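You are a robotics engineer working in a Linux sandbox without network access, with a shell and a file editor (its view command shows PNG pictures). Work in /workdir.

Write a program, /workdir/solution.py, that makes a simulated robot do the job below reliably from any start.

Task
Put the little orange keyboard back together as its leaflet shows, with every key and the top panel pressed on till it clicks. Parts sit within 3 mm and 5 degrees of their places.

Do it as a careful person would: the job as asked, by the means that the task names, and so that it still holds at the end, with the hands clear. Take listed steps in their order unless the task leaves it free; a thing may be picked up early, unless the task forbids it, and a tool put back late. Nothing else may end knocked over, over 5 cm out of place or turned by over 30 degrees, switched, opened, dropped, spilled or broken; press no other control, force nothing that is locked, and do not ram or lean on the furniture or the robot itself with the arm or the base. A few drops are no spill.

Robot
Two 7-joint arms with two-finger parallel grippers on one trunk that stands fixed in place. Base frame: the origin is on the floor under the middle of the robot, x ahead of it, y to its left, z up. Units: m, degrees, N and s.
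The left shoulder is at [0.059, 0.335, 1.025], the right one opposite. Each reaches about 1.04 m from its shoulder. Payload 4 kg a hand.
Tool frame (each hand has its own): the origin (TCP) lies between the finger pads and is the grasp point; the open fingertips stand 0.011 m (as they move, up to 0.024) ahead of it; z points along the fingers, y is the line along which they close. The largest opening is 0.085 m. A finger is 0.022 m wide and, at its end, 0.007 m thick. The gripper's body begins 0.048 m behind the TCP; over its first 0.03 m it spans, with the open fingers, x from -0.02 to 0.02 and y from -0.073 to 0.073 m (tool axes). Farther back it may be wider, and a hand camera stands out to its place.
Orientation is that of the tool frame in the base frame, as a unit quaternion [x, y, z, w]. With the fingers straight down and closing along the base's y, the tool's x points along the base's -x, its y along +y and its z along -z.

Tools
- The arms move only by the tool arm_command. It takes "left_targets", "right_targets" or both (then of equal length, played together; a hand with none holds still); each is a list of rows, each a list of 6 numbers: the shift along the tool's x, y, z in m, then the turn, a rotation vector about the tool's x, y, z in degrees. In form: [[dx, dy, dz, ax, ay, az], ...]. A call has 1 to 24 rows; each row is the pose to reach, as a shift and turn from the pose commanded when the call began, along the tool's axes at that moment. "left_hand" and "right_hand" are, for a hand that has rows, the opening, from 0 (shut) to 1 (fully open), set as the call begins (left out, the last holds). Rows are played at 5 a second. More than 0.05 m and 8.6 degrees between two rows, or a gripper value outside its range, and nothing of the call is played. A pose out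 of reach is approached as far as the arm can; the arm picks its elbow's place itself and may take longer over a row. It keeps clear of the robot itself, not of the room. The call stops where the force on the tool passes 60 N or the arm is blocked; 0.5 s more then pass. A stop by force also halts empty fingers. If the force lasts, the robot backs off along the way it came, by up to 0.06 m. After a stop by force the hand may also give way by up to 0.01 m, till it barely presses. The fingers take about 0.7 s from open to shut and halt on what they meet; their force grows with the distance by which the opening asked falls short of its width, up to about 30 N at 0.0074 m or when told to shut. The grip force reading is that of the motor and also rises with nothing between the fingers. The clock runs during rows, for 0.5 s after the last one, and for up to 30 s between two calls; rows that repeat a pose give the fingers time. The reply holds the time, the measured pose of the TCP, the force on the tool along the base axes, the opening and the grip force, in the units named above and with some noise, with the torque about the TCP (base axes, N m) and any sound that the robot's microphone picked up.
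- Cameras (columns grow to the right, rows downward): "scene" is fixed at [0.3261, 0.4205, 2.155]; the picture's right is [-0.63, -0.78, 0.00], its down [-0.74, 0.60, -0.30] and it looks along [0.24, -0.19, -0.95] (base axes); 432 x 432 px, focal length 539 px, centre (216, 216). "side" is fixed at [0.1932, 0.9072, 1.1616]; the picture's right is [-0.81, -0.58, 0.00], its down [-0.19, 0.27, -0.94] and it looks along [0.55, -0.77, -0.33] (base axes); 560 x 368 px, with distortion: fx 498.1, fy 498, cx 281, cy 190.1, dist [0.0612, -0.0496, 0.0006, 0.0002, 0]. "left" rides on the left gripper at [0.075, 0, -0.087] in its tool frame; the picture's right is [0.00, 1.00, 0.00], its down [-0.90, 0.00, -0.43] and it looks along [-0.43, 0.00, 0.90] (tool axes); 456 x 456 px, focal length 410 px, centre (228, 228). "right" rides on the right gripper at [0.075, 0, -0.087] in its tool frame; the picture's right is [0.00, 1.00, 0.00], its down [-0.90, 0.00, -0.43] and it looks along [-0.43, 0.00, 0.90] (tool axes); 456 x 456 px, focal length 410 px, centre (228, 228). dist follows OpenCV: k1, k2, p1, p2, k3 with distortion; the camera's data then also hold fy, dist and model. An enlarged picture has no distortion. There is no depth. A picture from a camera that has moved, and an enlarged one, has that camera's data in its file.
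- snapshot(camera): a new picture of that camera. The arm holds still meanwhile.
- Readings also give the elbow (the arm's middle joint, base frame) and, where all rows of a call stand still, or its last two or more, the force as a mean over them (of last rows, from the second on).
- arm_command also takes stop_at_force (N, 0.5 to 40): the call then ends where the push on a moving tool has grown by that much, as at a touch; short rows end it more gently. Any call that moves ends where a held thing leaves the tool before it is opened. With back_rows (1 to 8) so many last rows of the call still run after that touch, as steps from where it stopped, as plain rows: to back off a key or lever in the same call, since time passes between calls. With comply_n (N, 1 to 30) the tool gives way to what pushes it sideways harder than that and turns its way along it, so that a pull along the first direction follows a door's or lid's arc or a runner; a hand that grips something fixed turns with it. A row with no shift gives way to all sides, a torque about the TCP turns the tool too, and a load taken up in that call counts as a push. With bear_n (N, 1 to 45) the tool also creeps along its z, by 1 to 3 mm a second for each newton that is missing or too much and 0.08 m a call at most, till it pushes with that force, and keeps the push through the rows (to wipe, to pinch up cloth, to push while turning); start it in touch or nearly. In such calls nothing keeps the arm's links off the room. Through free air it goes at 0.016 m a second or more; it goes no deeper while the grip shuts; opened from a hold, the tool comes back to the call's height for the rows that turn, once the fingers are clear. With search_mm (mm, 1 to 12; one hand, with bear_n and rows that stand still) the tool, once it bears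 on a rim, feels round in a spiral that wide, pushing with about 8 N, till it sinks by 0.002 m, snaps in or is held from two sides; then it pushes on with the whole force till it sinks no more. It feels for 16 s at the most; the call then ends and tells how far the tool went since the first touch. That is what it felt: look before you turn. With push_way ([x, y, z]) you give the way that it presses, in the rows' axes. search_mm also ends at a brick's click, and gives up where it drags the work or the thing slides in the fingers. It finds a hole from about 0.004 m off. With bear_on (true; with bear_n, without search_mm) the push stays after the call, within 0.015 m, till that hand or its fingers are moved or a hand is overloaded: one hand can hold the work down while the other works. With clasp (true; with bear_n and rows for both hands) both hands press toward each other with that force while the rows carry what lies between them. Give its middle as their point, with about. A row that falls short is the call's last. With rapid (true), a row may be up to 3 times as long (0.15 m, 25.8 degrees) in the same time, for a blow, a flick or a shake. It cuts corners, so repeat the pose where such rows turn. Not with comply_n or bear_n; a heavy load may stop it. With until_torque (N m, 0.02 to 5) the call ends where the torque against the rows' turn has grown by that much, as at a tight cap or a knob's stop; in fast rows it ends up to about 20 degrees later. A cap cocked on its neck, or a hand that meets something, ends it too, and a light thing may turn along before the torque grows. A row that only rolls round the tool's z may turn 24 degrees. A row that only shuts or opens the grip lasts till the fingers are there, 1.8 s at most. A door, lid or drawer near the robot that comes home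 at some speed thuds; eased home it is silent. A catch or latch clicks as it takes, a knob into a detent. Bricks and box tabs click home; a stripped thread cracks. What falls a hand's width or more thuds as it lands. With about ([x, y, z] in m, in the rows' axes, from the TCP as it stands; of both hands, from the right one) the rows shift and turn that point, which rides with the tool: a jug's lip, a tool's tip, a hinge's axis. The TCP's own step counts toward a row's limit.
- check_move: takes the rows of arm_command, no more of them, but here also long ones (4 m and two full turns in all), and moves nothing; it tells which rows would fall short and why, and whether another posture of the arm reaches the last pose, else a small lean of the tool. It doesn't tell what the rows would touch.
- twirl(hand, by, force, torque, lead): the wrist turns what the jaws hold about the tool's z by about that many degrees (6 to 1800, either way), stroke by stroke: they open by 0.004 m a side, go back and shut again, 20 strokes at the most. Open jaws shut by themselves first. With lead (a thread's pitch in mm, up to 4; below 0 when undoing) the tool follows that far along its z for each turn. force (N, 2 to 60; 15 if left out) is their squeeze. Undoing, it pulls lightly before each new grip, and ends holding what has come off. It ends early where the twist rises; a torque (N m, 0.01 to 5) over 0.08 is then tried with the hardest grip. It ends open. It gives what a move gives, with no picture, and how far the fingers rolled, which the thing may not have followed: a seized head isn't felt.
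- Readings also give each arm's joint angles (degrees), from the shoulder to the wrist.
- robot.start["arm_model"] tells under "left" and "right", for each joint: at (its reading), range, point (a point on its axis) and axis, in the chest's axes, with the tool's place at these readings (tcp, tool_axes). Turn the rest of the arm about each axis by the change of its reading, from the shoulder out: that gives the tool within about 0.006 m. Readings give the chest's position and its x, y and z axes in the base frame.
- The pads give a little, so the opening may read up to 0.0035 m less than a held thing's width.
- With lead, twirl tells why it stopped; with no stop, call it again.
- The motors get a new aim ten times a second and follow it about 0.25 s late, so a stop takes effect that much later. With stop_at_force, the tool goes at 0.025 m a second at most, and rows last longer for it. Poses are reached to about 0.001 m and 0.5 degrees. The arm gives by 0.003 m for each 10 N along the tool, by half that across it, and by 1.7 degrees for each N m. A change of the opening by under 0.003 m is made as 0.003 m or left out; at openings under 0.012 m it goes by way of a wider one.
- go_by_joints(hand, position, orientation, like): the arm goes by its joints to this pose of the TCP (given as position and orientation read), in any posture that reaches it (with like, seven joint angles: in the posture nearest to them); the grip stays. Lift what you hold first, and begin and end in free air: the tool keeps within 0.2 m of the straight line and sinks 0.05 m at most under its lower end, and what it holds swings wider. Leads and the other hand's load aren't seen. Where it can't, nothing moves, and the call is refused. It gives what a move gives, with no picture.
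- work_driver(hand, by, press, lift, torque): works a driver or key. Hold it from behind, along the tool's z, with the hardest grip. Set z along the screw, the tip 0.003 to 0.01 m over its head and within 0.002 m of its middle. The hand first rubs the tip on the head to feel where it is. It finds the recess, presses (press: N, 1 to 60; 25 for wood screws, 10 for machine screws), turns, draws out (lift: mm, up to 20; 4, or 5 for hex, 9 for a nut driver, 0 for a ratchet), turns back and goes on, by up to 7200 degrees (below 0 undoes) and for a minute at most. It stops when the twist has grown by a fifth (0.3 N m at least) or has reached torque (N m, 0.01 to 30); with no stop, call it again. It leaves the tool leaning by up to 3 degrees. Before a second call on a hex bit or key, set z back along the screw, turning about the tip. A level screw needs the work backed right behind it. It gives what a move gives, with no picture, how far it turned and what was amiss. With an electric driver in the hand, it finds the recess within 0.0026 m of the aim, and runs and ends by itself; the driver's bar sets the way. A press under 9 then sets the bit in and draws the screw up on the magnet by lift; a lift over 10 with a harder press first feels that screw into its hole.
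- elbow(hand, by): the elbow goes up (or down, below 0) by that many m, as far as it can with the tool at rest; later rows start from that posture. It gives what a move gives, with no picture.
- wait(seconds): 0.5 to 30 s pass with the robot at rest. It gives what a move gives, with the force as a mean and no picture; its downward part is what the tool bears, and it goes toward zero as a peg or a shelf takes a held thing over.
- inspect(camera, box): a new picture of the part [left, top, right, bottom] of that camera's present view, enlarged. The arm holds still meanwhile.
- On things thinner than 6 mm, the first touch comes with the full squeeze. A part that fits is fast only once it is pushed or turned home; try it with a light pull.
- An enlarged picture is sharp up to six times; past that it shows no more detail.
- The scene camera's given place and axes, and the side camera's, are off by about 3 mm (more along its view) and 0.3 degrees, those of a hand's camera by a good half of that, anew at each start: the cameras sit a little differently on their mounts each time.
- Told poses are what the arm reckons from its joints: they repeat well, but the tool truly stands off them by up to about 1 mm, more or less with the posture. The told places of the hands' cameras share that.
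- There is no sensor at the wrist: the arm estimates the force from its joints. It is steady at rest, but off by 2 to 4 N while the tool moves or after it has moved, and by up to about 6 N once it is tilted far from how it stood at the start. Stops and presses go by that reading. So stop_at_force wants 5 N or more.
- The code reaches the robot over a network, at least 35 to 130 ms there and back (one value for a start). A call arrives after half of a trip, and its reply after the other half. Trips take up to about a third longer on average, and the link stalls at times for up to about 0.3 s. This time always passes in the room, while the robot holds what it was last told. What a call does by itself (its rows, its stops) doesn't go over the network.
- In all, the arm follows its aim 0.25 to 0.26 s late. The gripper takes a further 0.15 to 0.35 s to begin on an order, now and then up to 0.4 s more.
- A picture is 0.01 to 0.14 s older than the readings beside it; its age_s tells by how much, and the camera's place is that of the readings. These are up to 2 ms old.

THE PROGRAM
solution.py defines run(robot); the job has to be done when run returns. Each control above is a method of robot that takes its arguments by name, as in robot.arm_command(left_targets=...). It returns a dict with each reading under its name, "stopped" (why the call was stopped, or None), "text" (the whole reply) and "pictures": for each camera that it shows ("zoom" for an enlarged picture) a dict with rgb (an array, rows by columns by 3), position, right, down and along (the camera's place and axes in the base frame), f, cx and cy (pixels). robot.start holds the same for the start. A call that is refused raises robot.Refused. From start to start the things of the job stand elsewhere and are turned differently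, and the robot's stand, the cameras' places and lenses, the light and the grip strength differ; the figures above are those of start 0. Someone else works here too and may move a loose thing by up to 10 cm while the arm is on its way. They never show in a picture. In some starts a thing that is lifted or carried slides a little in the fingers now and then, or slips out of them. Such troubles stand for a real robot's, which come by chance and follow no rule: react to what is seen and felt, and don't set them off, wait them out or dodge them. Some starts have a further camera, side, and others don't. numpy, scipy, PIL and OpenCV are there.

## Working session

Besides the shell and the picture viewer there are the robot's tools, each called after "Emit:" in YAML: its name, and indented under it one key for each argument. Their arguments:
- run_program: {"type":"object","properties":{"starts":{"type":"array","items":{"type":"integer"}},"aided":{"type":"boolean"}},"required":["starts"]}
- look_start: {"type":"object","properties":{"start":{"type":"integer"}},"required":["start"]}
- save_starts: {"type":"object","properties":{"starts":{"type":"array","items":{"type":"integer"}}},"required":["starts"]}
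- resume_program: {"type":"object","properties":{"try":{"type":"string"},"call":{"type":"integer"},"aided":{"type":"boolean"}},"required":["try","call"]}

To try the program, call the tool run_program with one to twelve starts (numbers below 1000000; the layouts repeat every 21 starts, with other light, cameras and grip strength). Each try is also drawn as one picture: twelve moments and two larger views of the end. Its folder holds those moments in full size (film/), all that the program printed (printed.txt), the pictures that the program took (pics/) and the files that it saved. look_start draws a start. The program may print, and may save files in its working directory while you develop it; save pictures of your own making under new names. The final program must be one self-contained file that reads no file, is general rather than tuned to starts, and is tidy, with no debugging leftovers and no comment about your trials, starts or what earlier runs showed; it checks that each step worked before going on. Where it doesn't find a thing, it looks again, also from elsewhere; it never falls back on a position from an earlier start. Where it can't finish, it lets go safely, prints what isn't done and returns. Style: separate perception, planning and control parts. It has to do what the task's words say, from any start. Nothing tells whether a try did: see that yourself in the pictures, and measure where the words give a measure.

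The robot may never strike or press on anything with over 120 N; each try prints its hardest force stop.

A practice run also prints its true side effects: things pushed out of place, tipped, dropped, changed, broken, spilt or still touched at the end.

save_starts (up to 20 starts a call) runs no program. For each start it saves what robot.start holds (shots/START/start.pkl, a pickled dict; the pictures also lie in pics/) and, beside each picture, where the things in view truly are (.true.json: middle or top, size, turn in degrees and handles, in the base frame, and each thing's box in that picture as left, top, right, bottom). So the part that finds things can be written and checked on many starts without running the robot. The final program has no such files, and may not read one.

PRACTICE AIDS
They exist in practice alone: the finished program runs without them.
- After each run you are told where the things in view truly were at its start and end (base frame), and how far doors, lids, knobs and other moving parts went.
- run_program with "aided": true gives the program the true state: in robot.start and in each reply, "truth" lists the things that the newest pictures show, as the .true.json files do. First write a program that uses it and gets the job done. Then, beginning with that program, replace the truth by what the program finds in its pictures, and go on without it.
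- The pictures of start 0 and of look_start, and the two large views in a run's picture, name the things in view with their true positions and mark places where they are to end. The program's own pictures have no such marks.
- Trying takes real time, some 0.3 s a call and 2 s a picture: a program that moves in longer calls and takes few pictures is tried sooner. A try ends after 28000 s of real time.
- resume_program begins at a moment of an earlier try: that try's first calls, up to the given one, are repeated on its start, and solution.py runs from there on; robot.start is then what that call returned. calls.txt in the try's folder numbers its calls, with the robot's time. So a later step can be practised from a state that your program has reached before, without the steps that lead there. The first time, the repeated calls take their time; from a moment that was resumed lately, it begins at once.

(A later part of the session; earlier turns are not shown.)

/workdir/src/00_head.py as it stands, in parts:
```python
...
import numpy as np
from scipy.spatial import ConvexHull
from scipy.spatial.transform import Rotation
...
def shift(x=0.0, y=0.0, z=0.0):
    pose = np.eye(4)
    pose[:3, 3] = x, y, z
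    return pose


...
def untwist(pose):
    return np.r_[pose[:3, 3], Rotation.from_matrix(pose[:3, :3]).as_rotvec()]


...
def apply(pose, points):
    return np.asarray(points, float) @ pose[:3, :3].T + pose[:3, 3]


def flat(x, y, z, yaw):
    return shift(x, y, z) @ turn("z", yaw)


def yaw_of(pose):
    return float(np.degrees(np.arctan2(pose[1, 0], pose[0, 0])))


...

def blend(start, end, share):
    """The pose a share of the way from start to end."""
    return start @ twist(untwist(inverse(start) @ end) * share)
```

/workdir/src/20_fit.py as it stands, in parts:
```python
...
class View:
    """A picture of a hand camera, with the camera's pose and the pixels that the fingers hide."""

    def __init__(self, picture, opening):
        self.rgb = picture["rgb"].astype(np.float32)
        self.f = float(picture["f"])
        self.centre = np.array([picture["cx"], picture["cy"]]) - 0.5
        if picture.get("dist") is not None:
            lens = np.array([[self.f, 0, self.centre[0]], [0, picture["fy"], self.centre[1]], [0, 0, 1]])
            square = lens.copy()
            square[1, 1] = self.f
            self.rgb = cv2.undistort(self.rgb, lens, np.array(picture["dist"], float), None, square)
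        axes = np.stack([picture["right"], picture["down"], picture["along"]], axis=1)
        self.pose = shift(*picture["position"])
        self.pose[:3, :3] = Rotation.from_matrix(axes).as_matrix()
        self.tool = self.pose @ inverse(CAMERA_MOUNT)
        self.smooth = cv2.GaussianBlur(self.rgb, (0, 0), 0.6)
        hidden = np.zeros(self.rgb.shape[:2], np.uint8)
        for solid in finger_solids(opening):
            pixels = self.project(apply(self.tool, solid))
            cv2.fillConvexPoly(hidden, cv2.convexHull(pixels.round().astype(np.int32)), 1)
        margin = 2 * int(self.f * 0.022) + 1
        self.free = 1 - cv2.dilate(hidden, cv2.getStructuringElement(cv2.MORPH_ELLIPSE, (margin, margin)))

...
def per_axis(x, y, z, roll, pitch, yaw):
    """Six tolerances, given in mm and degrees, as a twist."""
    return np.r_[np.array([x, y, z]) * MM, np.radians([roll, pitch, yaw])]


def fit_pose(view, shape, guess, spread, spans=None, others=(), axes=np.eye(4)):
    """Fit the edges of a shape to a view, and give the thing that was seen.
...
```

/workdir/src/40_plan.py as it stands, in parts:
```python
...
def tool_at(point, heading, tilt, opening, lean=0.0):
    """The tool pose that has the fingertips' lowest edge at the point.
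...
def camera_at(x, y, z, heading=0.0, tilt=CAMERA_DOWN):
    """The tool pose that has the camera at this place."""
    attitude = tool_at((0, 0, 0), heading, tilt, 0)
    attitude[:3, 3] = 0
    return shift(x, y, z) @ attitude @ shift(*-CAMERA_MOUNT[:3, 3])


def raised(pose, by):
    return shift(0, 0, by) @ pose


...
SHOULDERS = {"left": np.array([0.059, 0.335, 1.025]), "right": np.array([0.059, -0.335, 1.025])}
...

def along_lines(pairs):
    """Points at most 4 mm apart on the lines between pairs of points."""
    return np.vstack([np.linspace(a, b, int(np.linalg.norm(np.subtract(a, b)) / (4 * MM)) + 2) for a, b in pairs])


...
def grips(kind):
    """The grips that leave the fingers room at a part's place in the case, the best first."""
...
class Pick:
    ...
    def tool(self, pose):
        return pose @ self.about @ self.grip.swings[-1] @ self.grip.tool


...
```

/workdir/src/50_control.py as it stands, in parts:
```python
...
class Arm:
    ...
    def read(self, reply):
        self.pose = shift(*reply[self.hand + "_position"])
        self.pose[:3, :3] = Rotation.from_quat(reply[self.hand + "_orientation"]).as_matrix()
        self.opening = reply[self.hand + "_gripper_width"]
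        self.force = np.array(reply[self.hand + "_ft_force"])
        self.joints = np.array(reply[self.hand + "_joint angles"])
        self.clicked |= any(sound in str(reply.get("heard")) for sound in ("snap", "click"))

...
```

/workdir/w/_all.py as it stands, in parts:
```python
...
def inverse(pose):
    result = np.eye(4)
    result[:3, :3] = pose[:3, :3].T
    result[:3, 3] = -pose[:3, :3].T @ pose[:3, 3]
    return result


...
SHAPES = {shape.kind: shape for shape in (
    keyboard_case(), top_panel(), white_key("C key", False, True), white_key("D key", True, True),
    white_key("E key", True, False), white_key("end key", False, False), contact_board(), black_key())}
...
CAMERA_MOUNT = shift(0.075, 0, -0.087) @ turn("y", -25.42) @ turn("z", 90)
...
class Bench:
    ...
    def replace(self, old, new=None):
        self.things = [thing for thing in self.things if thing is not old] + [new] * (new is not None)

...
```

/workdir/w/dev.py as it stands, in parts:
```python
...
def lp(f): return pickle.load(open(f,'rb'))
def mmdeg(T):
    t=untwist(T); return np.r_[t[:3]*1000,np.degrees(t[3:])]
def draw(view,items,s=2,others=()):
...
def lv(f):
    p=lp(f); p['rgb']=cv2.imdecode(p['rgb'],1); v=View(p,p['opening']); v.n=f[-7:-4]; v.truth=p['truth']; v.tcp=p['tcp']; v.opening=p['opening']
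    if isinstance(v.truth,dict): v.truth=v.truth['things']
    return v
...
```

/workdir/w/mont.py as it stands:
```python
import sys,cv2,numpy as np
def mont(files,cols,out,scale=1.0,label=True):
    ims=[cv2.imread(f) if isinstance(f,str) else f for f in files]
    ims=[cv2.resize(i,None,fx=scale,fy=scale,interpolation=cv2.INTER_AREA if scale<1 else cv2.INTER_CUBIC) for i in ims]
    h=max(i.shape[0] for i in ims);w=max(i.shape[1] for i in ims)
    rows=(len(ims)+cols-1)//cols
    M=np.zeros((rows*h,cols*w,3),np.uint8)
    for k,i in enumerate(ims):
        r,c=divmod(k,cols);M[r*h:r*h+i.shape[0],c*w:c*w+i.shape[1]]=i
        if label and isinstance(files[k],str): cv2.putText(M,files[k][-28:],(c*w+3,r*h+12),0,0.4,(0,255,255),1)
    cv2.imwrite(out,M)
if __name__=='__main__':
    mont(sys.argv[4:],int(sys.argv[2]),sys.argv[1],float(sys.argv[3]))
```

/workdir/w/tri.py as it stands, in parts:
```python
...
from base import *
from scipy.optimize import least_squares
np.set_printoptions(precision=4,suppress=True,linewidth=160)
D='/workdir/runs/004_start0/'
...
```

Emit:
run_program:
  starts: [1,2,3,4]

```text
start 1: the program ran to its end; ended at 201 s after 139 calls; force stops 0; side effects: none; picture: runs/021_start1/film.png
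truly, at the start (base frame, m): keyboard case middle [0.714, 0.081, 0.764], turned -89.0 degrees; contact board middle [0.834, 0.367, 0.745], turned -96.0 degrees; black key middle [0.735, 0.477, 0.753], turned -79.0 degrees; black key middle [0.616, 0.523, 0.753], turned -55.0 degrees; black key middle [0.647, -0.265, 0.753], turned -101.0 degrees; black key middle [0.692, -0.333, 0.753], turned -89.0 degrees; black key middle [0.588, -0.386, 0.753], turned -60.0 degrees; white key middle [0.728, -0.119, 0.748], turned -85.0 degrees; white key middle [0.665, 0.248, 0.748], turned -82.0 degrees; white key middle [0.716, 0.349, 0.748], turned -90.0 degrees; white key middle [0.648, 0.406, 0.748], turned -97.0 degrees; white key middle [0.727, -0.068, 0.748], turned -87.0 degrees; white key middle [0.707, -0.217, 0.748], turned -94.0 degrees; white key middle [0.669, -0.166, 0.748], turned -89.0 degrees; white key middle [0.715, 0.303, 0.748], turned -89.0 degrees; top panel middle [0.882, -0.204, 0.749], turned -70.0 degrees
truly, at the end (base frame, m): keyboard case middle [0.714, 0.081, 0.764], turned -89.0 degrees; contact board middle [0.719, 0.082, 0.753], turned 91.0 degrees; black key middle [0.721, 0.152, 0.773], turned -89.0 degrees; black key middle [0.616, 0.523, 0.753], turned -55.0 degrees; black key middle [0.721, 0.128, 0.773], turned -89.0 degrees; black key middle [0.722, 0.081, 0.773], turned -89.0 degrees; black key middle [0.588, -0.386, 0.753], turned -60.0 degrees; white key middle [0.728, -0.119, 0.748], turned -85.0 degrees; white key middle [0.665, 0.248, 0.748], turned -82.0 degrees; white key middle [0.716, 0.349, 0.748], turned -90.0 degrees; white key middle [0.648, 0.406, 0.748], turned -97.0 degrees; white key middle [0.727, -0.068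, 0.748], turned -87.0 degrees; white key middle [0.707, -0.217, 0.748], turned -94.0 degrees; white key middle [0.669, -0.166, 0.748], turned -89.0 degrees; white key middle [0.715, 0.303, 0.748], turned -89.0 degrees; top panel middle [0.882, -0.204, 0.749], turned -70.0 degrees
39       !! 195.800 the right upper arm leant on something, up to 61 N
39 TROUBLE the right arm was stopped on its way
39       !! 196.800 the right upper arm leant on something, up to 36 N
39 TROUBLE the right arm was stopped on its way
39       !! 198.600 the right upper arm leant on something, up to 66 N
39 TROUBLE the right arm was stopped on its way
Not finished: the right arm was stopped on its way. Still to be put on: black key, black key, C key, C key, D key, D key, D key, E key, E key, end key, panel.

start 2: the program ran to its end; ended at 582 s after 473 calls; force stops 0; side effects: none; picture: runs/021_start2/film.png
truly, at the start (base frame, m): keyboard case middle [0.698, 0.085, 0.764], turned -87.0 degrees; contact board middle [0.857, 0.366, 0.745], turned -98.0 degrees; black key middle [0.728, 0.476, 0.753], turned -84.0 degrees; black key middle [0.701, 0.555, 0.753], turned -102.0 degrees; black key middle [0.721, -0.28, 0.753], turned -98.0 degrees; black key middle [0.737, -0.315, 0.753], turned -92.0 degrees; black key middle [0.769, -0.387, 0.753], turned -111.0 degrees; white key middle [0.7, -0.122, 0.748], turned -98.0 degrees; white key middle [0.723, 0.244, 0.748], turned -76.0 degrees; white key middle [0.703, 0.366, 0.748], turned -86.0 degrees; white key middle [0.651, 0.418, 0.748], turned -88.0 degrees; white key middle [0.731, -0.071, 0.748], turned -90.0 degrees; white key middle [0.681, -0.231, 0.748], turned -84.0 degrees; white key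 middle [0.698, -0.179, 0.748], turned -85.0 degrees; white key middle [0.732, 0.315, 0.748], turned -85.0 degrees; top panel middle [0.849, -0.211, 0.749], turned -89.0 degrees
truly, at the end (base frame, m): keyboard case middle [0.698, 0.085, 0.764], turned -86.0 degrees; contact board middle [0.703, 0.086, 0.753], turned 93.0 degrees; black key middle [0.702, 0.156, 0.773], turned -87.0 degrees; black key middle [0.709, 0.039, 0.773], turned -87.0 degrees; black key middle [0.703, 0.133, 0.773], turned -87.0 degrees; black key middle [0.706, 0.086, 0.773], turned -86.0 degrees; black key middle [0.708, 0.063, 0.773], turned -87.0 degrees; white key middle [0.682, 0.096, 0.768], turned -86.0 degrees; white key middle [0.685, 0.049, 0.768], turned -86.0 degrees; white key middle [0.681, 0.12, 0.768], turned -86.0 degrees; white key middle [0.678, 0.167, 0.768], turned -87.0 degrees; white key middle [0.679, 0.143, 0.768], turned -86.0 degrees; white key middle [0.684, 0.073, 0.768], turned -87.0 degrees; white key middle [0.687, 0.026, 0.768], turned -86.0 degrees; white key middle [0.69, 0.004, 0.777], turned -86.0 degrees; top panel middle [0.849, -0.211, 0.749], turned -89.0 degrees
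128 TROUBLE the end key didn't click
Not finished: the end key didn't click. Still to be put on: end key, panel.

start 3: the program ran to its end; ended at 680 s after 546 calls; force stops 0; side effects: none; picture: runs/021_start3/film.png
truly, at the start (base frame, m): keyboard case middle [0.7, 0.104, 0.764], turned -92.0 degrees; contact board middle [0.841, 0.317, 0.745], turned -93.0 degrees; black key middle [0.763, 0.483, 0.753], turned -87.0 degrees; black key middle [0.632, 0.506, 0.753], turned -101.0 degrees; black key middle [0.603, -0.308, 0.753], turned -115.0 degrees; black key middle [0.76, -0.316, 0.753], turned -70.0 degrees; black key middle [0.738, -0.41, 0.753], turned -110.0 degrees; white key middle [0.703, -0.121, 0.748], turned -86.0 degrees; white key middle [0.712, 0.257, 0.748], turned -88.0 degrees; white key middle [0.624, 0.362, 0.748], turned -95.0 degrees; white key middle [0.694, 0.411, 0.748], turned -91.0 degrees; white key middle [0.723, -0.059, 0.748], turned -93.0 degrees; white key middle [0.67, -0.229, 0.748], turned -77.0 degrees; white key middle [0.711, -0.172, 0.748], turned -90.0 degrees; white key middle [0.652, 0.316, 0.748], turned -89.0 degrees; top panel middle [0.854, -0.15, 0.749], turned -90.0 degrees
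truly, at the end (base frame, m): keyboard case middle [0.702, 0.104, 0.764], turned -92.0 degrees; contact board middle [0.707, 0.104, 0.753], turned -93.0 degrees; black key middle [0.713, 0.175, 0.773], turned -92.0 degrees; black key middle [0.712, 0.151, 0.773], turned -93.0 degrees; black key middle [0.709, 0.081, 0.773], turned -93.0 degrees; black key middle [0.71, 0.104, 0.773], turned -92.0 degrees; black key middle [0.708, 0.057, 0.773], turned -93.0 degrees; white key middle [0.687, 0.117, 0.768], turned -92.0 degrees; white key middle [0.689, 0.164, 0.768], turned -92.0 degrees; white key middle [0.688, 0.14, 0.768], turned -93.0 degrees; white key middle [0.69, 0.187, 0.768], turned -92.0 degrees; white key middle [0.686, 0.093, 0.768], turned -93.0 degrees; white key middle [0.685, 0.07, 0.768], turned -93.0 degrees; white key middle [0.684, 0.046, 0.768], turned -93.0 degrees; white key middle [0.683, 0.023, 0.768], turned -92.0 degrees; top panel middle [0.766, 0.102, 0.787], turned -92.0 degrees
85 TROUBLE the D key doesn't lie as it did

start 4: the program ran to its end; ended at 108 s after 52 calls; force stops 0; side effects: none; picture: runs/021_start4/film.png
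truly, at the start (base frame, m): keyboard case middle [0.688, 0.084, 0.764], turned -87.0 degrees; contact board middle [0.855, 0.33, 0.745], turned -85.0 degrees; black key middle [0.713, 0.477, 0.753], turned -94.0 degrees; black key middle [0.598, 0.476, 0.753], turned -92.0 degrees; black key middle [0.629, -0.285, 0.753], turned -97.0 degrees; black key middle [0.754, -0.307, 0.753], turned -96.0 degrees; black key middle [0.621, -0.363, 0.753], turned -106.0 degrees; white key middle [0.675, -0.116, 0.748], turned -83.0 degrees; white key middle [0.68, 0.237, 0.748], turned -99.0 degrees; white key middle [0.73, 0.369, 0.748], turned -91.0 degrees; white key middle [0.726, 0.424, 0.748], turned -85.0 degrees; white key middle [0.691, -0.064, 0.748], turned -93.0 degrees; white key middle [0.655, -0.234, 0.748], turned -89.0 degrees; white key middle [0.721, -0.172, 0.748], turned -95.0 degrees; white key middle [0.691, 0.315, 0.748], turned -78.0 degrees; top panel middle [0.852, -0.144, 0.749], turned -89.0 degrees
truly, at the end (base frame, m): keyboard case middle [0.688, 0.084, 0.764], turned -87.0 degrees; contact board middle [0.693, 0.084, 0.753], turned -87.0 degrees; black key middle [0.714, 0.477, 0.753], turned -94.0 degrees; black key middle [0.598, 0.476, 0.753], turned -92.0 degrees; black key middle [0.629, -0.285, 0.753], turned -97.0 degrees; black key middle [0.754, -0.307, 0.753], turned -96.0 degrees; black key middle [0.621, -0.363, 0.753], turned -106.0 degrees; white key middle [0.675, -0.116, 0.748], turned -83.0 degrees; white key middle [0.68, 0.237, 0.748], turned -99.0 degrees; white key middle [0.73, 0.369, 0.748], turned -91.0 degrees; white key middle [0.726, 0.424, 0.748], turned -85.0 degrees; white key middle [0.691, -0.064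, 0.748], turned -93.0 degrees; white key middle [0.655, -0.234, 0.748], turned -89.0 degrees; white key middle [0.721, -0.172, 0.748], turned -95.0 degrees; white key middle [0.691, 0.315, 0.748], turned -78.0 degrees; top panel middle [0.852, -0.144, 0.749], turned -89.0 degrees
16       !! 105.500 stopped in row 5 (left hand): the held thing left the tool; the commanded pose is now the measured one
16 TROUBLE the black key left the fingers
Not finished: the black key left the fingers. Still to be put on: black key, black key, black key, black key, black key, C key, C key, D key, D key, D key, E key, E key, end key, panel.
```

```bash
cd /workdir; tail -9 runs/021_start1/trace.txt; echo; grep -A32 "take end key" runs/021_start2/log.txt | cut -c1-130; echo; tail -8 runs/021_start4/log.txt | cut -c1-150; tail -8 runs/021_start4/trace.txt; for s in 1 2 3 4; do python3 - <<E
import re,numpy as np
rows=[]
for l in open('runs/021_start$s/trace.txt'):
    m=re.match(r'\s*(\S+) (\w) \[(.*?)\] yaw (\S+) w (\S+) J \[(.*?)\] E \[(.*?)\]',l)
    rows.append((float(m[1]),m[2],np.array(m[6].split(),int),np.array(m[7].split(),int),l))
for h in 'lr':
    R=[r for r in rows if r[1]==h]; print(max(R,key=lambda r:abs(r[3][1]))[4],end='')
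E
done
```

```text
 187.4 r [716  81 814] yaw 1 w 0.0 J [ 49  62  26  58  -6  38 -37] E [ 31  -5 122] F [-1 -1  7] nudge bear press
 188.2 r [717  81 813] yaw 1 w 0.0 J [ 50  62  26  59  -6  37 -37] E [ 31  -5 122] F [ 1  0 12] nudge bear press
 189.3 r [723  84 840] yaw 1 w 0.0 J [ 48  62  26  54  -6  43 -36] E [ 31  -6 122] F [-1 -2 -2] nudge lift_off press_home
 190.1 r [723  84 851] yaw 1 w 0.0 J [ 48  61  26  54  -6  44 -36] E [ 31  -6 123] F [ 3 -2 -2] travel look_down inspect
 191.5 r [694  81 890] yaw 0 w 85.0 J [ 48  57  24  52  -6  54 -35] E [ 30  -7 125] F [ 1 -2 -1] travel look_down inspect
 195.8 r [ 581 -334  863] yaw 27 w 22.2 J [-43  38 -40 121  21  -2  22] E [ 24 -51 136] F [-1 -3  0] travel take
 196.8 r [ 578 -343  863] yaw 28 w 22.2 J [-46  39 -42 120  22  -1  23] E [ 24 -52 136] F [-2 -2  0] travel take
 198.6 r [ 584 -326  868] yaw 30 w 22.2 J [-43  38 -42 120  22   0  23] E [ 24 -51 136] F [-2 -2  0] travel take
 200.9 r [ 481 -370 1011] yaw 0 w 22.2 J [-29  20 -33  92  11  71  -5] E [ 18 -41 142] F [ 2 -2  0] travel park clear_hands

take end key [727.76 316.63 737.01] 5.363 left cost 0.000 skew 0 [-46.    0.   10.5] room 20.000
   again 121 end key ('end key', array([ 0.77, -1.39, -1.41, -0.  ,  0.09, -0.  ]), np.float64(1.0))
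   between 122 True [ 0.43  0.08 -0.26  0.11 -0.08  0.04] [ 0.56 -0.12 -0.22  0.    0.24  0.01] 1.000
   gripped 123 [-0.86  0.67 -3.7  -0.    0.09 -0.33] 0.824
   held 124 [-0.4  -0.06 -1.37 -0.01 -0.9   0.05] 0.967
   case 124 [-1.98  1.51 -3.03 -0.12 -0.26 -0.34] 0.853
   rel [ 2.71 -1.51 45.61 -0.35 -0.53  0.42]
   held 125 [ 0.16 -0.04 -0.17  0.   -0.07 -0.01] 0.984
   case 125 [ 0.14  0.21 -0.43  0.02 -0.36 -0.1 ] 0.877
   rel [ 0.16 -0.11 29.96  0.    0.1   0.02]
   held 126 [-0.64 -0.02 -0.09  0.01 -0.41 -0.01] 0.854
   case 126 [ 0.38 -0.34  0.08 -0.02 -0.21 -0.07] 0.887
   rel [-0.11  0.01 19.34  0.09 -0.1   0.09]
      ! 546.000 None stopped in row 1 (left hand): the force on the tool changed by as much []
   held 127 [ 2.28  0.01  0.11  0.    0.86 -0.  ] 1.000
   case 127 [-0.1  -0.37  0.15 -0.02  0.12 -0.04] 0.876
   rel [2.06 0.35 9.13 0.11 0.56 0.16]
   case 128 [-1.39  0.56  0.57 -0.04  0.44  0.18] 0.813
   at place 128 [ 1.88  0.03  8.82  0.04 -0.13 -0.02] 1.000
      ! 553.400 None stopped in row 1 (left hand): the force on the tool changed by as much []
   touch True [ 0.1  -0.21  9.05]
     press 14 [-1.8  1.7  9.2] [638.36   0.35 784.88]
     press 24 [-0.3  1.2 14.8] [638.33   0.45 784.8 ]
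     press 33 [-1.7  0.9 22.6] [638.4    0.54 784.72]
     press 41 [-2.4  1.3 31. ] [638.35   0.43 784.74]
     press 45 [-2.4  1.6 45.4] [638.24   0.78 784.59]
     press 45 [-1.9  1.7 49.1] [638.25   0.77 784.5 ]
     press None [-1.2  1.8 52.4] [638.22   0.93 784.53]
   pressed False [-1.3   0.99  8.55]
      ! 567.600 None stopped in row 1 (left hand): the force on the tool changed by as much []
   touch True [-0.32 -0.65  9.05]
     press 14 [-0.7  0.   6.7] [743.88   6.21 784.9 ]
     press 24 [-0.3 -0.3 12.4] [743.94   6.26 785.01]

   at place 13 [ 0.11  0.1  -0.37 -0.23 -0.13 -0.02] 0.999
take black key [712.6  476.96 734.07] -4.563 left cost 0.000 skew 0 [-28.   0.  14.] room 20.000
   again 14 black key ('black key', array([ 1.66, -0.  ,  0.39, -0.02, -0.01,  0.34]), np.float64(0.99))
   between 15 True [0.27 0.08 0.44 0.12 0.02 0.21] [ 0.46  0.03  0.12 -0.16 -0.07  0.11] 0.899
   gripped 16 [-0.47 -0.2  -4.87 -0.08  0.15 -0.03] 0.988
      !! 105.500 stopped in row 5 (left hand): the held thing left the tool; the commanded pose is now the measured one
      ! 105.500 None stopped in row 5 (left hand): the held thing left the tool; the comman []
TROUBLE the black key left the fingers
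  84.3 l [ 662   83 1011] yaw 0 w 84.7 J [  62   48   73   75  133  -63 -174] E [ 22   6 130] F [0 0 1] park
  97.0 l [ 481  370 1011] yaw 0 w 84.7 J [-3 17  4 92 -1 70  7] E [ 19  34 143] F [ 1  1 -1] park _run_module_as_main
  99.5 l [677 480 859] yaw -4 w 22.1 J [-40  43 -27 104 -16   0  45] E [ 28  52 134] F [-1  0  2] travel take
 101.0 l [679 480 809] yaw -4 w 22.1 J [-40  50 -29 105 -14  -6  46] E [ 30  54 130] F [-1  0  2] take
 102.8 l [680 479 779] yaw -4 w 22.1 J [-40  54 -29 105 -12 -10  46] E [ 31  55 128] F [-1  0  2] take
 104.0 l [680 479 780] yaw -4 w 11.3 J [-40  54 -29 105 -12 -10  46] E [ 31  55 128] F [-1  0  2] set_opening take
 105.5 l [679 479 836] yaw -4 w 0.0 J [-39  46 -27 105 -14  -3  44] E [ 29  52 132] F [-2  1 -1] carry set_on_pegs
 108.1 l [ 481  369 1010] yaw 0 w 0.0 J [-2 17  5 93 -2 70  7] E [ 18  34 143] F [ 2 -1  0] travel park clear_hands
  76.0 l [718 110 826] yaw -87 w 13.3 J [-22  91 -93  55  53  67  62] E [ 44  50 103] F [-1  1  0] carry set_on_pegs
 196.8 r [ 578 -343  863] yaw 28 w 22.2 J [-46  39 -42 120  22  -1  23] E [ 24 -52 136] F [-2 -2  0] travel take
 233.9 l [664 564 780] yaw -12 w 22.0 J [-56  59 -37  96  -7   5  61] E [ 26  63 125] F [2 1 0] take
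   0.0 r [ 492 -232 1007] yaw 179 w 85.3 J [-26  34 -64  87  31  78 139] E [ 26 -44 138] F [0 0 0] __init__ __init__ _run_module_as_main
 158.7 l [598 512 780] yaw -11 w 22.3 J [-58  54 -37 114  10  -9  42] E [ 24  62 127] F [-1  0  5] take
 201.0 r [ 728 -329  860] yaw 20 w 22.0 J [-36  53 -47  96  71  14 -31] E [ 32 -53 128] F [-4  0  0] travel take
 102.8 l [680 479 779] yaw -4 w 22.1 J [-40  54 -29 105 -12 -10  46] E [ 31  55 128] F [-1  0  2] take
  48.3 r [ 482 -370 1011] yaw 0 w 85.2 J [-6 18  0 92  0 71  6] E [ 19 -35 143] F [-1 -1  0] travel park use
```

```bash
cd /workdir; rm -f w/a.png; cat > w/t9.py <<'E'
exec(open('/workdir/w/dev.py').read())
sh=SHAPES['end key']; ims=[]; g=grips('end key')[0]
for n in (122,123,124,126,127):
    v=lv('runs/021_start2/v%03d.pkl'%n)
    k=fit_pose(v,sh,raised(v.tool@inverse(g.tool),-.004),per_axis(4,3,2.5,.4,.4,1),per_axis(5,3,3,0,0,1),axes=g.axes)
    print(n,mmdeg(g.tool@inverse(v.tool)@k.pose),k.support)
    im=draw(v,[(sh,k.pose)],3); ims.append(np.vstack([im[:200,520:860],im[-330:,520:860]]))
cv2.imwrite('w/a.png',np.hstack(ims))
E
python3 w/t9.py
```

```text
122 [ 0.51  0.23 -5.04  0.01  0.26  0.09] 1.0
123 [ 0.57  0.66 -5.05  0.01  0.31 -0.29] 1.0
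124 [ 0.79  0.63 -5.64 -0.    0.03 -0.26] 1.0
126 [ 0.62  0.56 -5.2   0.01  0.23 -0.27] 1.0
127 [ 0.65  0.57 -4.36  0.01  0.04 -0.27] 1.0
```

View /workdir/w/a.png

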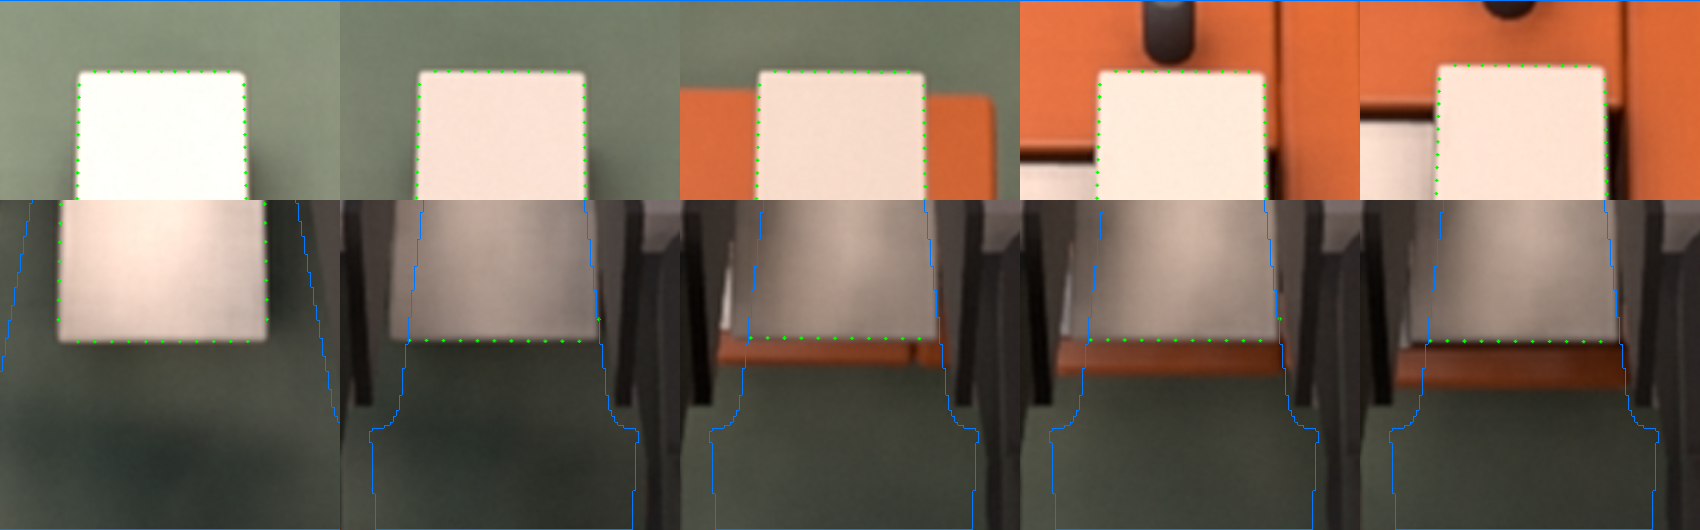

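```bash
cd /workdir; git init -q . 2>/dev/null; git add src w/*.py >/dev/null 2>&1; git -c user.name=a -c user.email=a@b commit -qm v1; python3 - <<'E'
s=open('src/00_head.py').read()
s=s.replace("from scipy.spatial import ConvexHull","from scipy.optimize import least_squares\nfrom scipy.spatial import ConvexHull")
s=s.replace('''def blend(start''','''def apart(one, other):
    """The distance and the angle between two poses."""
    step = untwist(inverse(one) @ other)
    return np.linalg.norm(step[:3]), np.degrees(np.linalg.norm(step[3:]))


def blend(start''')
open('src/00_head.py','w').write(s)

s=open('src/20_fit.py').read()
s=s.replace('''    """A picture of a hand camera, with the camera's pose and the pixels that the fingers hide."""

    def __init__(self, picture, opening):''','''    """A picture of a hand camera, with the camera's pose and the pixels that the fingers hide.

    ahead tells how far the camera truly sits ahead of its told place, along its view.
    """

    def __init__(self, picture, opening, ahead=0.0):''')
s=s.replace('''        self.pose = shift(*picture["position"])
        self.pose[:3, :3] = Rotation.from_matrix(axes).as_matrix()
        self.tool = self.pose @ inverse(CAMERA_MOUNT)
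''','''        told = shift(*picture["position"])
        told[:3, :3] = Rotation.from_matrix(axes).as_matrix()
        self.pose, self.tool = told @ shift(z=ahead), told @ inverse(CAMERA_MOUNT)
''')
open('src/20_fit.py','w').write(s)

s=open('src/40_plan.py').read()
s=s.replace('''def along_lines(pairs):''','''class Chain:
    """The joints of an arm, from the robot's own model."""

    ELBOW_OUT = 0.38    # furniture may stand beside the shoulders, so the elbows should stay inside of this

    def __init__(self, start, hand):
        model, chest = start["arm_model"][hand], shift(*start["chest position"])
        chest[:3, :3] = np.transpose(start["chest axes"])
        tool = shift(*model["tcp"])
        tool[:3, :3] = Rotation.from_matrix(np.transpose(model["tool_axes"])).as_matrix()
        self.at, self.limits, self.tool = np.array(model["at"]), np.transpose(model["range"]), chest @ tool
        self.points, self.axes = apply(chest, model["point"]), np.array(model["axis"]) @ chest[:3, :3].T
        self.side = np.sign(SHOULDERS[hand][1])

    def place(self, joints):
        """The tool's pose and the elbow's position at these joint angles."""
        turns = Rotation.from_rotvec(self.axes * np.radians(joints - self.at)[:, None]).as_matrix()
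        poses = [np.eye(4)]
        for point, matrix in zip(self.points, turns):
            joint = shift(*(point - matrix @ point))
            joint[:3, :3] = matrix
            poses.append(poses[-1] @ joint)
        return poses[-1] @ self.tool, apply(poses[3], self.points[3])

    def posture(self, tool):
        """Joint angles for a tool pose, with the elbow up and inboard and the wrist unwound."""
        def errors(joints):
            pose, elbow = self.place(joints)
            miss = untwist(inverse(tool) @ pose) * np.repeat((1e4, 2e3), 3)
            return np.r_[miss, 500 * max(self.side * elbow[1] - self.ELBOW_OUT, 0), joints[2::2] * (1, 0.25, 0.2)]

        found = [least_squares(errors, [1, 40, 1, 90, 1, wrist, 1], bounds=self.limits, ftol=1e-4, max_nfev=60)
                 for wrist in (40, -40)]
        return min(found, key=lambda result: result.cost).x


def along_lines(pairs):''')
open('src/40_plan.py','w').write(s)
E
cat > w/t10.py <<'E'
exec(open('/workdir/w/dev.py').read())
st=lp('shots/0/start.pkl'); g=grips('black key')[0]
for hand,tools in (('right',[raised(flat(.588,-.386,.74,30)@g.tool,.11),raised(flat(.62,-.42,.74,38)@g.tool,.11),raised(flat(.77,-.39,.74,-21)@g.tool,.11),camera_at(.6,-.32,1.19),camera_at(.82,-.42,1.19),camera_at(.7,.1,1.0),tool_at((.47,-.37,1),0,0,.085),raised(flat(.74,-.15,.74,3)@grips('panel')[0].tool,.1),raised(flat(.74,-.15,.74,183)@grips('panel')[0].tool,.1)]),('left',[raised(flat(.75,.545,.74,-38)@g.tool,.11),raised(flat(.6,.52,.74,-30)@g.tool,.11),camera_at(.6,.48,1.19),raised(flat(.87,.37,.74,-57)@grips('board')[0].tool,.1),camera_at(.7,.0,1.0)])):
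    c=Chain(st,hand)
    for T in tools:
        t0=time.time(); q=c.posture(T); P,E=c.place(q); print(hand,T[:3,3],round(yaw_of(T)),q.round(),E,np.round(apart(P,T),4),'%.2fs'%(time.time()-t0))
E
python3 w/t10.py
```

```text
right [ 0.56 -0.4   0.89] 30 [-18.  29.  13. 120.  99. -40. -52.] [ 0.25 -0.4   1.39] [0.   0.02] 0.05s
right [ 0.59 -0.44  0.89] 38 [-17.  36.  22. 106. 108. -54. -55.] [ 0.3  -0.41  1.36] [0.   0.02] 0.04s
right [ 0.74 -0.38  0.89] -21 [ 10.  40.  11.  95.  44.  12. -66.] [ 0.33 -0.29  1.35] [0.   0.04] 0.04s
right [ 0.57 -0.32  1.08] 0 [ 1. 10.  0. 95.  1. 50. -2.] [ 0.13 -0.33  1.44] [0. 0.] 0.03s
right [ 0.79 -0.42  1.08] 0 [-9. 44. -0. 41. -4. 70.  9.] [ 0.35 -0.38  1.33] [0. 0.] 0.02s
right [0.67 0.1  0.89] 0 [ 43.  55.   2.  54.  19.  54. -50.] [ 0.32 -0.1   1.27] [0. 0.] 0.03s
right [ 0.48 -0.37  1.01] 0 [-6. 18. -0. 92.  0. 70.  6.] [ 0.19 -0.35  1.43] [0. 0.] 0.02s
right [ 0.74 -0.14  0.87] -87 [  31.   82.   12.    2.   26.  106. -108.] [ 0.42 -0.12  1.08] [0.01 6.08] 0.04s
right [ 0.74 -0.16  0.87] 93 [ -4.  67.  -3.  37. -37.  82. 103.] [ 0.45 -0.36  1.19] [0.   0.01] 0.04s
left [0.72 0.57 0.89] -38 [-20.  57.  35.  64. -73.  74. 106.] [0.39 0.46 1.25] [0.   0.06] 0.05s
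left [0.57 0.54 0.89] -30 [-21.  39.  32. 103. 106. -62. -54.] [0.31 0.43 1.35] [0.   0.04] 0.06s
left [0.57 0.48 1.08] 0 [-22.  14.  -1.  90. -11.  53.  27.] [0.15 0.37 1.43] [0. 0.] 0.02s
left [0.85 0.39 0.87] -57 [-17.  75.  17.  23. -62.  78.  89.] [0.45 0.46 1.13] [0.   0.08] 0.04s
left [ 0.67 -0.    0.89] 0 [ 36.  46.   3.  72.  18.  42. -46.] [0.31 0.16 1.32] [0. 0.] 0.03sbash: git: command not found
```

```bash
cd /workdir; ls; ls src w runs; wc -l src/*.py; cat src/00_head.py src/10_shapes.py
```

```text
pics
runs
shots
solution.py
src
start0
w
runs:
002_start0
003_start0
004_start0
005_start0
006_start0
007_start0
008_start0
009_start16
010_start0
010_start1
010_start2
010_start3
010_start5
010_start7
011_start1
012_start1
013_start0
014_start0
015_start0
016_start0
017_start0
018_start0
019_start0
020_start0
021_start1
021_start2
021_start3
021_start4

src:
00_head.py
10_shapes.py
20_fit.py
30_detect.py
35_bench.py
40_plan.py
50_control.py
60_job.py
90_run.py

w:
_all.py
a.png
b.png
ba.py
base.py
build.py
c.png
corr0.pkl
dbg.py
dev.py
e1.py
e2.py
m2.py
man.py
mont.py
n.py
res.py
t1.py
t10.py
t2.py
t3.py
t4.py
t5.py
t6.py
t7.py
t8.py
t9.py
tri.py
x1.py
   85 src/00_head.py
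  190 src/10_shapes.py
  178 src/20_fit.py
  150 src/30_detect.py
  128 src/35_bench.py
  263 src/40_plan.py
  159 src/50_control.py
  275 src/60_job.py
    9 src/90_run.py
 1437 total
"""Put the little keyboard together in the order of its leaflet.

The parts are found and measured with the hand cameras by fitting edge models to the pictures.
Each one is set on its pegs while the camera sees both part and case, and is then pressed home.

Parts of this file: geometry, the shapes of the things, perception, planning, control, the job.
Lengths are in metres and angles in degrees, except where a name or a comment says mm.
"""
import copy
import functools
import itertools

import cv2
import numpy as np
from scipy.optimize import least_squares
from scipy.spatial import ConvexHull
from scipy.spatial.transform import Rotation

MM = 0.001
WORK_MIDDLE = np.array([0.75, 0.08])     # about the middle of the table in front of the robot
USUAL_TABLE_HEIGHTS = (0.74, 0.72, 0.76, 0.70, 0.78, 0.68, 0.80)


# ======================================================================================
# Geometry
# ======================================================================================

def turn(axis, degrees):
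    """A turn about one axis, as a 4 x 4 pose."""
    pose = np.eye(4)
    pose[:3, :3] = Rotation.from_euler(axis, degrees, degrees=True).as_matrix()
    return pose


def shift(x=0.0, y=0.0, z=0.0):
    pose = np.eye(4)
    pose[:3, 3] = x, y, z
    return pose


def twist(step):
    """The pose for a shift and a rotation vector in radians."""
    pose = shift(*step[:3])
    pose[:3, :3] = Rotation.from_rotvec(step[3:]).as_matrix()
    return pose


def untwist(pose):
    return np.r_[pose[:3, 3], Rotation.from_matrix(pose[:3, :3]).as_rotvec()]


def inverse(pose):
    result = np.eye(4)
    result[:3, :3] = pose[:3, :3].T
    result[:3, 3] = -pose[:3, :3].T @ pose[:3, 3]
    return result


def apply(pose, points):
    return np.asarray(points, float) @ pose[:3, :3].T + pose[:3, 3]


def flat(x, y, z, yaw):
    return shift(x, y, z) @ turn("z", yaw)


def yaw_of(pose):
    return float(np.degrees(np.arctan2(pose[1, 0], pose[0, 0])))


def wrap(degrees):
    return (degrees + 180.0) % 360.0 - 180.0


def apart(one, other):
    """The distance and the angle between two poses."""
    step = untwist(inverse(one) @ other)
    return np.linalg.norm(step[:3]), np.degrees(np.linalg.norm(step[3:]))


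def blend(start, end, share):
    """The pose a share of the way from start to end."""
    return start @ twist(untwist(inverse(start) @ end) * share)



# ======================================================================================
# The shapes of the things, in mm. Own axes: x to the keyboard's back, y to its left, z up,
# with the origin under the middle.
# ======================================================================================

def rectangle(x0, x1, y0, y1, z):
    return [(x0, y0, z), (x1, y0, z), (x1, y1, z), (x0, y1, z)]


def block(x0, x1, y0, y1, z0, z1):
    return rectangle(x0, x1, y0, y1, z0) + rectangle(x0, x1, y0, y1, z1)


def circle(x, y, z, radius, corners=8):
    angles = np.arange(corners) * 2 * np.pi / corners
    reach = radius * (1 + 1 / np.cos(np.pi / corners)) / 2
    return [(x + reach * np.cos(a), y + reach * np.sin(a), z) for a in angles]


def loop(points):
    return list(zip(points, points[1:] + points[:1]))


class Shape:
    """Convex solids, which hide what is behind them, and the edges that show in a picture.

    patches are the outlines of what shows from above in the thing's own colour.
    """

    def __init__(self, kind, solids, edges, colour, patches, spacing):
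        self.kind, self.colour = kind, colour
        self.patches = [np.array(patch, float) * MM for patch in patches]
        self.solids = [np.array(solid, float) * MM for solid in solids]
        self.faces = [np.unique(ConvexHull(solid).equations.round(7), axis=0) for solid in self.solids]
        points, tangents, numbers = [], [], []
        for number, (start, end) in enumerate(np.array(edges, float).reshape(-1, 2, 3)):
            length = np.linalg.norm(end - start)
            count = max(1, int(round(length / spacing)), min(4, int(length / 2.5)))
            margin = min(1.2 / length, 0.25)
            for share in margin + (np.arange(count) + 0.5) / count * (1 - 2 * margin):
                points.append((start + share * (end - start)) * MM)
                tangents.append((end - start) / length)
                numbers.append(number)
        self.points, self.tangents, self.numbers = np.array(points), np.array(tangents), np.array(numbers)

    @property
    def low(self):
        return np.vstack(self.solids).min(0)

    @property
    def high(self):
        return np.vstack(self.solids).max(0)

    def corners(self, pose):
        return apply(pose, block(*np.stack([self.low, self.high], axis=1).ravel()))

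    def moved(self, pose):
        shape = copy.copy(self)
        shape.solids = [apply(pose, solid) for solid in self.solids]
        shape.patches = [apply(pose, patch) for patch in self.patches]
        shape.faces = [faces @ inverse(pose) for faces in self.faces]
        shape.points, shape.tangents = apply(pose, self.points), self.tangents @ pose[:3, :3].T
        return shape

    def joined(self, part):
        shape = copy.copy(self)
        shape.solids, shape.faces = self.solids + part.solids, self.faces + part.faces
        shape.points, shape.tangents = np.vstack([self.points, part.points]), np.vstack([self.tangents, part.tangents])
        shape.numbers = np.r_[self.numbers, part.numbers + self.numbers.max() + 1]
        return shape


KEY_PITCH = 23.6
WHITE_Y = [(3.5 - n) * KEY_PITCH for n in range(8)]
BLACK_Y = [(3.0 - n) * KEY_PITCH for n in (0, 1, 3, 4, 5)]
BED_Z = 20.0        # the keys sit on this level of the case
PEG_Z = 29.5        # the tops of their pegs
DECK_Z = 37.0       # the top panel sits on this level


def white_key(kind, left_notch, right_notch):
    half, narrow, shoulder = 11.1, 5.2, -25.0
    left, right = (narrow if left_notch else half), (-narrow if right_notch else -half)
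    plan = [(-70, -half)] + [(shoulder, -half), (shoulder, right)] * right_notch + [(70, right), (70, left)]
    plan += [(shoulder, left), (shoulder, half)] * left_notch + [(-70, half)]
    top = [(x, y, 16) for x, y in plan]
    solids = [block(-70, shoulder, -half, half, 0, 16), block(-70, 70, right, left, 0, 16)]
    return Shape(kind, solids, loop(top), "white", [top], spacing=2.0)


def black_key():
    top, waist = rectangle(-40.9, 25, -3.95, 3.95, 26.2), rectangle(-46.3, 25, -5.35, 5.35, 15.8)
    body, tail = block(-46.3, 46.3, -5.35, 5.35, 0.7, 15.8), rectangle(25, 46.3, -5.35, 5.35, 15.8)
    edges = loop(top) + loop(tail)[:3] + loop(body[:4]) + loop(waist)[:1] + loop(waist)[2:]
    return Shape("black key", [body, top + waist], edges, "black", [body[4:]], spacing=2.5)


def contact_board():
    """Its x runs along it; it is the same from both ends."""
    domes = [circle(x, 0, 6.6, 4.55) + circle(x, 0, 10.5, 3.1) for x in np.arange(-6, 7) * 13.73]
    plate, strip = block(-92.3, 92.3, -16, 16, 0, 1.5), block(-90.2, 90.2, -6.5, 6.5, 0, 6.6)
    edges = loop(plate[4:]) + loop(strip[4:])
    for side in (-1, 1):
        edges += loop(circle(70.2 * side, 11.3 * side, 1.5, 2.6))
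    for dome in domes:
        edges += loop(dome[8:])
    return Shape("board", [plate, strip] + domes, edges, "grey", [strip[4:]], spacing=4.0)


def top_panel():
    buttons = [block(-3.9, 15.9, y - 10.7, y + 10.7, 16.5, 18) for y in (-23.2, -51.2, -79.2)]
    body = block(-27.8, 27.8, -110, 110, 1.3, 16.5)
    edges = loop(body[4:]) + loop(body[:4])
    for button in buttons:
        edges += loop(button[4:])
    return Shape("panel", [body] + buttons, edges, "orange", [body[4:]], spacing=4.0)


def keyboard_case():
    inner, outer, kink = 96.5, 110.0, 35.0
    solids = [block(-92.5, 92.5, -outer, outer, 0, 9), block(56.5, 92.5, -inner, inner, 0, DECK_Z),
              block(29.5, 56.5, -inner, inner, 0, BED_Z), block(-82.5, -19, -inner, inner, 0, BED_Z),
              block(-92.5, -87.5, -inner, inner, 0, BED_Z)]
    across = [(92.5, DECK_Z), (56.5, DECK_Z), (56.5, BED_Z), (29.5, BED_Z), (29.5, 9), (-19, BED_Z),
              (-72, BED_Z), (-80.5, BED_Z), (-92.5, BED_Z), (-92.5, 0)]
    edges = [((x, -inner, z), (x, inner, z)) for x, z in across]
    profile = [(-92.5, 23), (kink, DECK_Z), (92.5, DECK_Z)]
    for side in (-1, 1):
        walls = (side * inner, side * outer)
        solids.append([(x, y, z) for x, z in profile + [(92.5, 0), (-92.5, 0)] for y in walls])
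        for y in walls:
            line = [(x, y, z) for x, z in profile]
            edges += zip(line, line[1:])
        edges += [((x0, walls[0], BED_Z), (x1, walls[0], BED_Z)) for x0, x1 in ((-82.5, -19), (29.5, 56.5))]
        post = circle(74.5, side * 80, DECK_Z, 4) + circle(74.5, side * 80, 47, 2.65)
        solids.append(post)
        edges += loop(post[:8]) + loop(post[8:])
    pegs = [(-63.5, y) for y in WHITE_Y] + [(-26.5, y) for y in BLACK_Y] + [(43.5, y) for y in WHITE_Y + BLACK_Y]
    for x, y in pegs:
        tip = rectangle(x - 2, x + 2, y - 0.8, y + 0.8, PEG_Z)
        solids.append(block(x - 3, x + 3, y - 2, y + 2, BED_Z, 26.5) + tip)
        edges += loop(tip) + loop(rectangle(x - 3, x + 3, y - 2, y + 2, 26.5))
    frame = [rectangle(56.5, 92.5, -outer, outer, 32), rectangle(-92.5, -87, -outer, outer, 32)]
    frame += [rectangle(-92.5, 92.5, side * inner, side * outer, 32) for side in (-1, 1)]
    return Shape("case", solids, edges, "orange", frame, spacing=5.0)


SHAPES = {shape.kind: shape for shape in (
    keyboard_case(), top_panel(), white_key("C key", False, True), white_key("D key", True, True),
    white_key("E key", True, False), white_key("end key", False, False), contact_board(), black_key())}
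WHITE_KEYS = ("C key", "D key", "E key", "end key")


def white_places(*numbers):
    return [flat(-15.5 * MM, WHITE_Y[n] * MM, BED_Z * MM, 0) for n in numbers]


# The steps of the leaflet: a kind of part, and its places in the case.
LEAFLET = [
    ("board", [flat(5.2 * MM, 0, 9 * MM, 90)]),
    ("black key", [flat(8 * MM, y * MM, BED_Z * MM, 0) for y in BLACK_Y]),
    ("C key", white_places(0, 3)),
    ("D key", white_places(1, 4, 5)),
    ("E key", white_places(2, 6)),
    ("end key", white_places(7)),
    ("panel", [flat(64.5 * MM, 0, DECK_Z * MM, 0)]),
]

PAD_HALF = 0.011        # half a finger's width
PAD_THICK = 0.007
WIDEST = 0.085
WRIST_BACK = 0.3095     # from the TCP back to the wrist
CAMERA_MOUNT = shift(0.075, 0, -0.087) @ turn("y", -25.42) @ turn("z", 90)


def fingertip(opening):
    """How far the fingertips stand ahead of the TCP; they swing on links."""
    return np.sqrt(0.057 ** 2 - ((opening - 0.011) / 2) ** 2) - 0.0328


def finger_solids(opening):
    """The fingers and their links in the tool frame, as the corners of convex solids."""
    tip, inner = fingertip(opening), opening / 2
    one = [block(-PAD_HALF, PAD_HALF, inner, inner + PAD_THICK, tip - 0.038, tip),
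           block(-0.008, 0.008, inner + 0.006, inner + 0.014, tip - 0.045, tip - 0.0065),
           rectangle(-0.014, 0.014, inner + 0.002, inner + 0.042, tip - 0.042)
           + rectangle(-0.02, 0.02, 0.008, 0.07, -0.06)]
    return [np.array(solid) * (1, side, 1) for solid in one for side in (-1, 1)]
```

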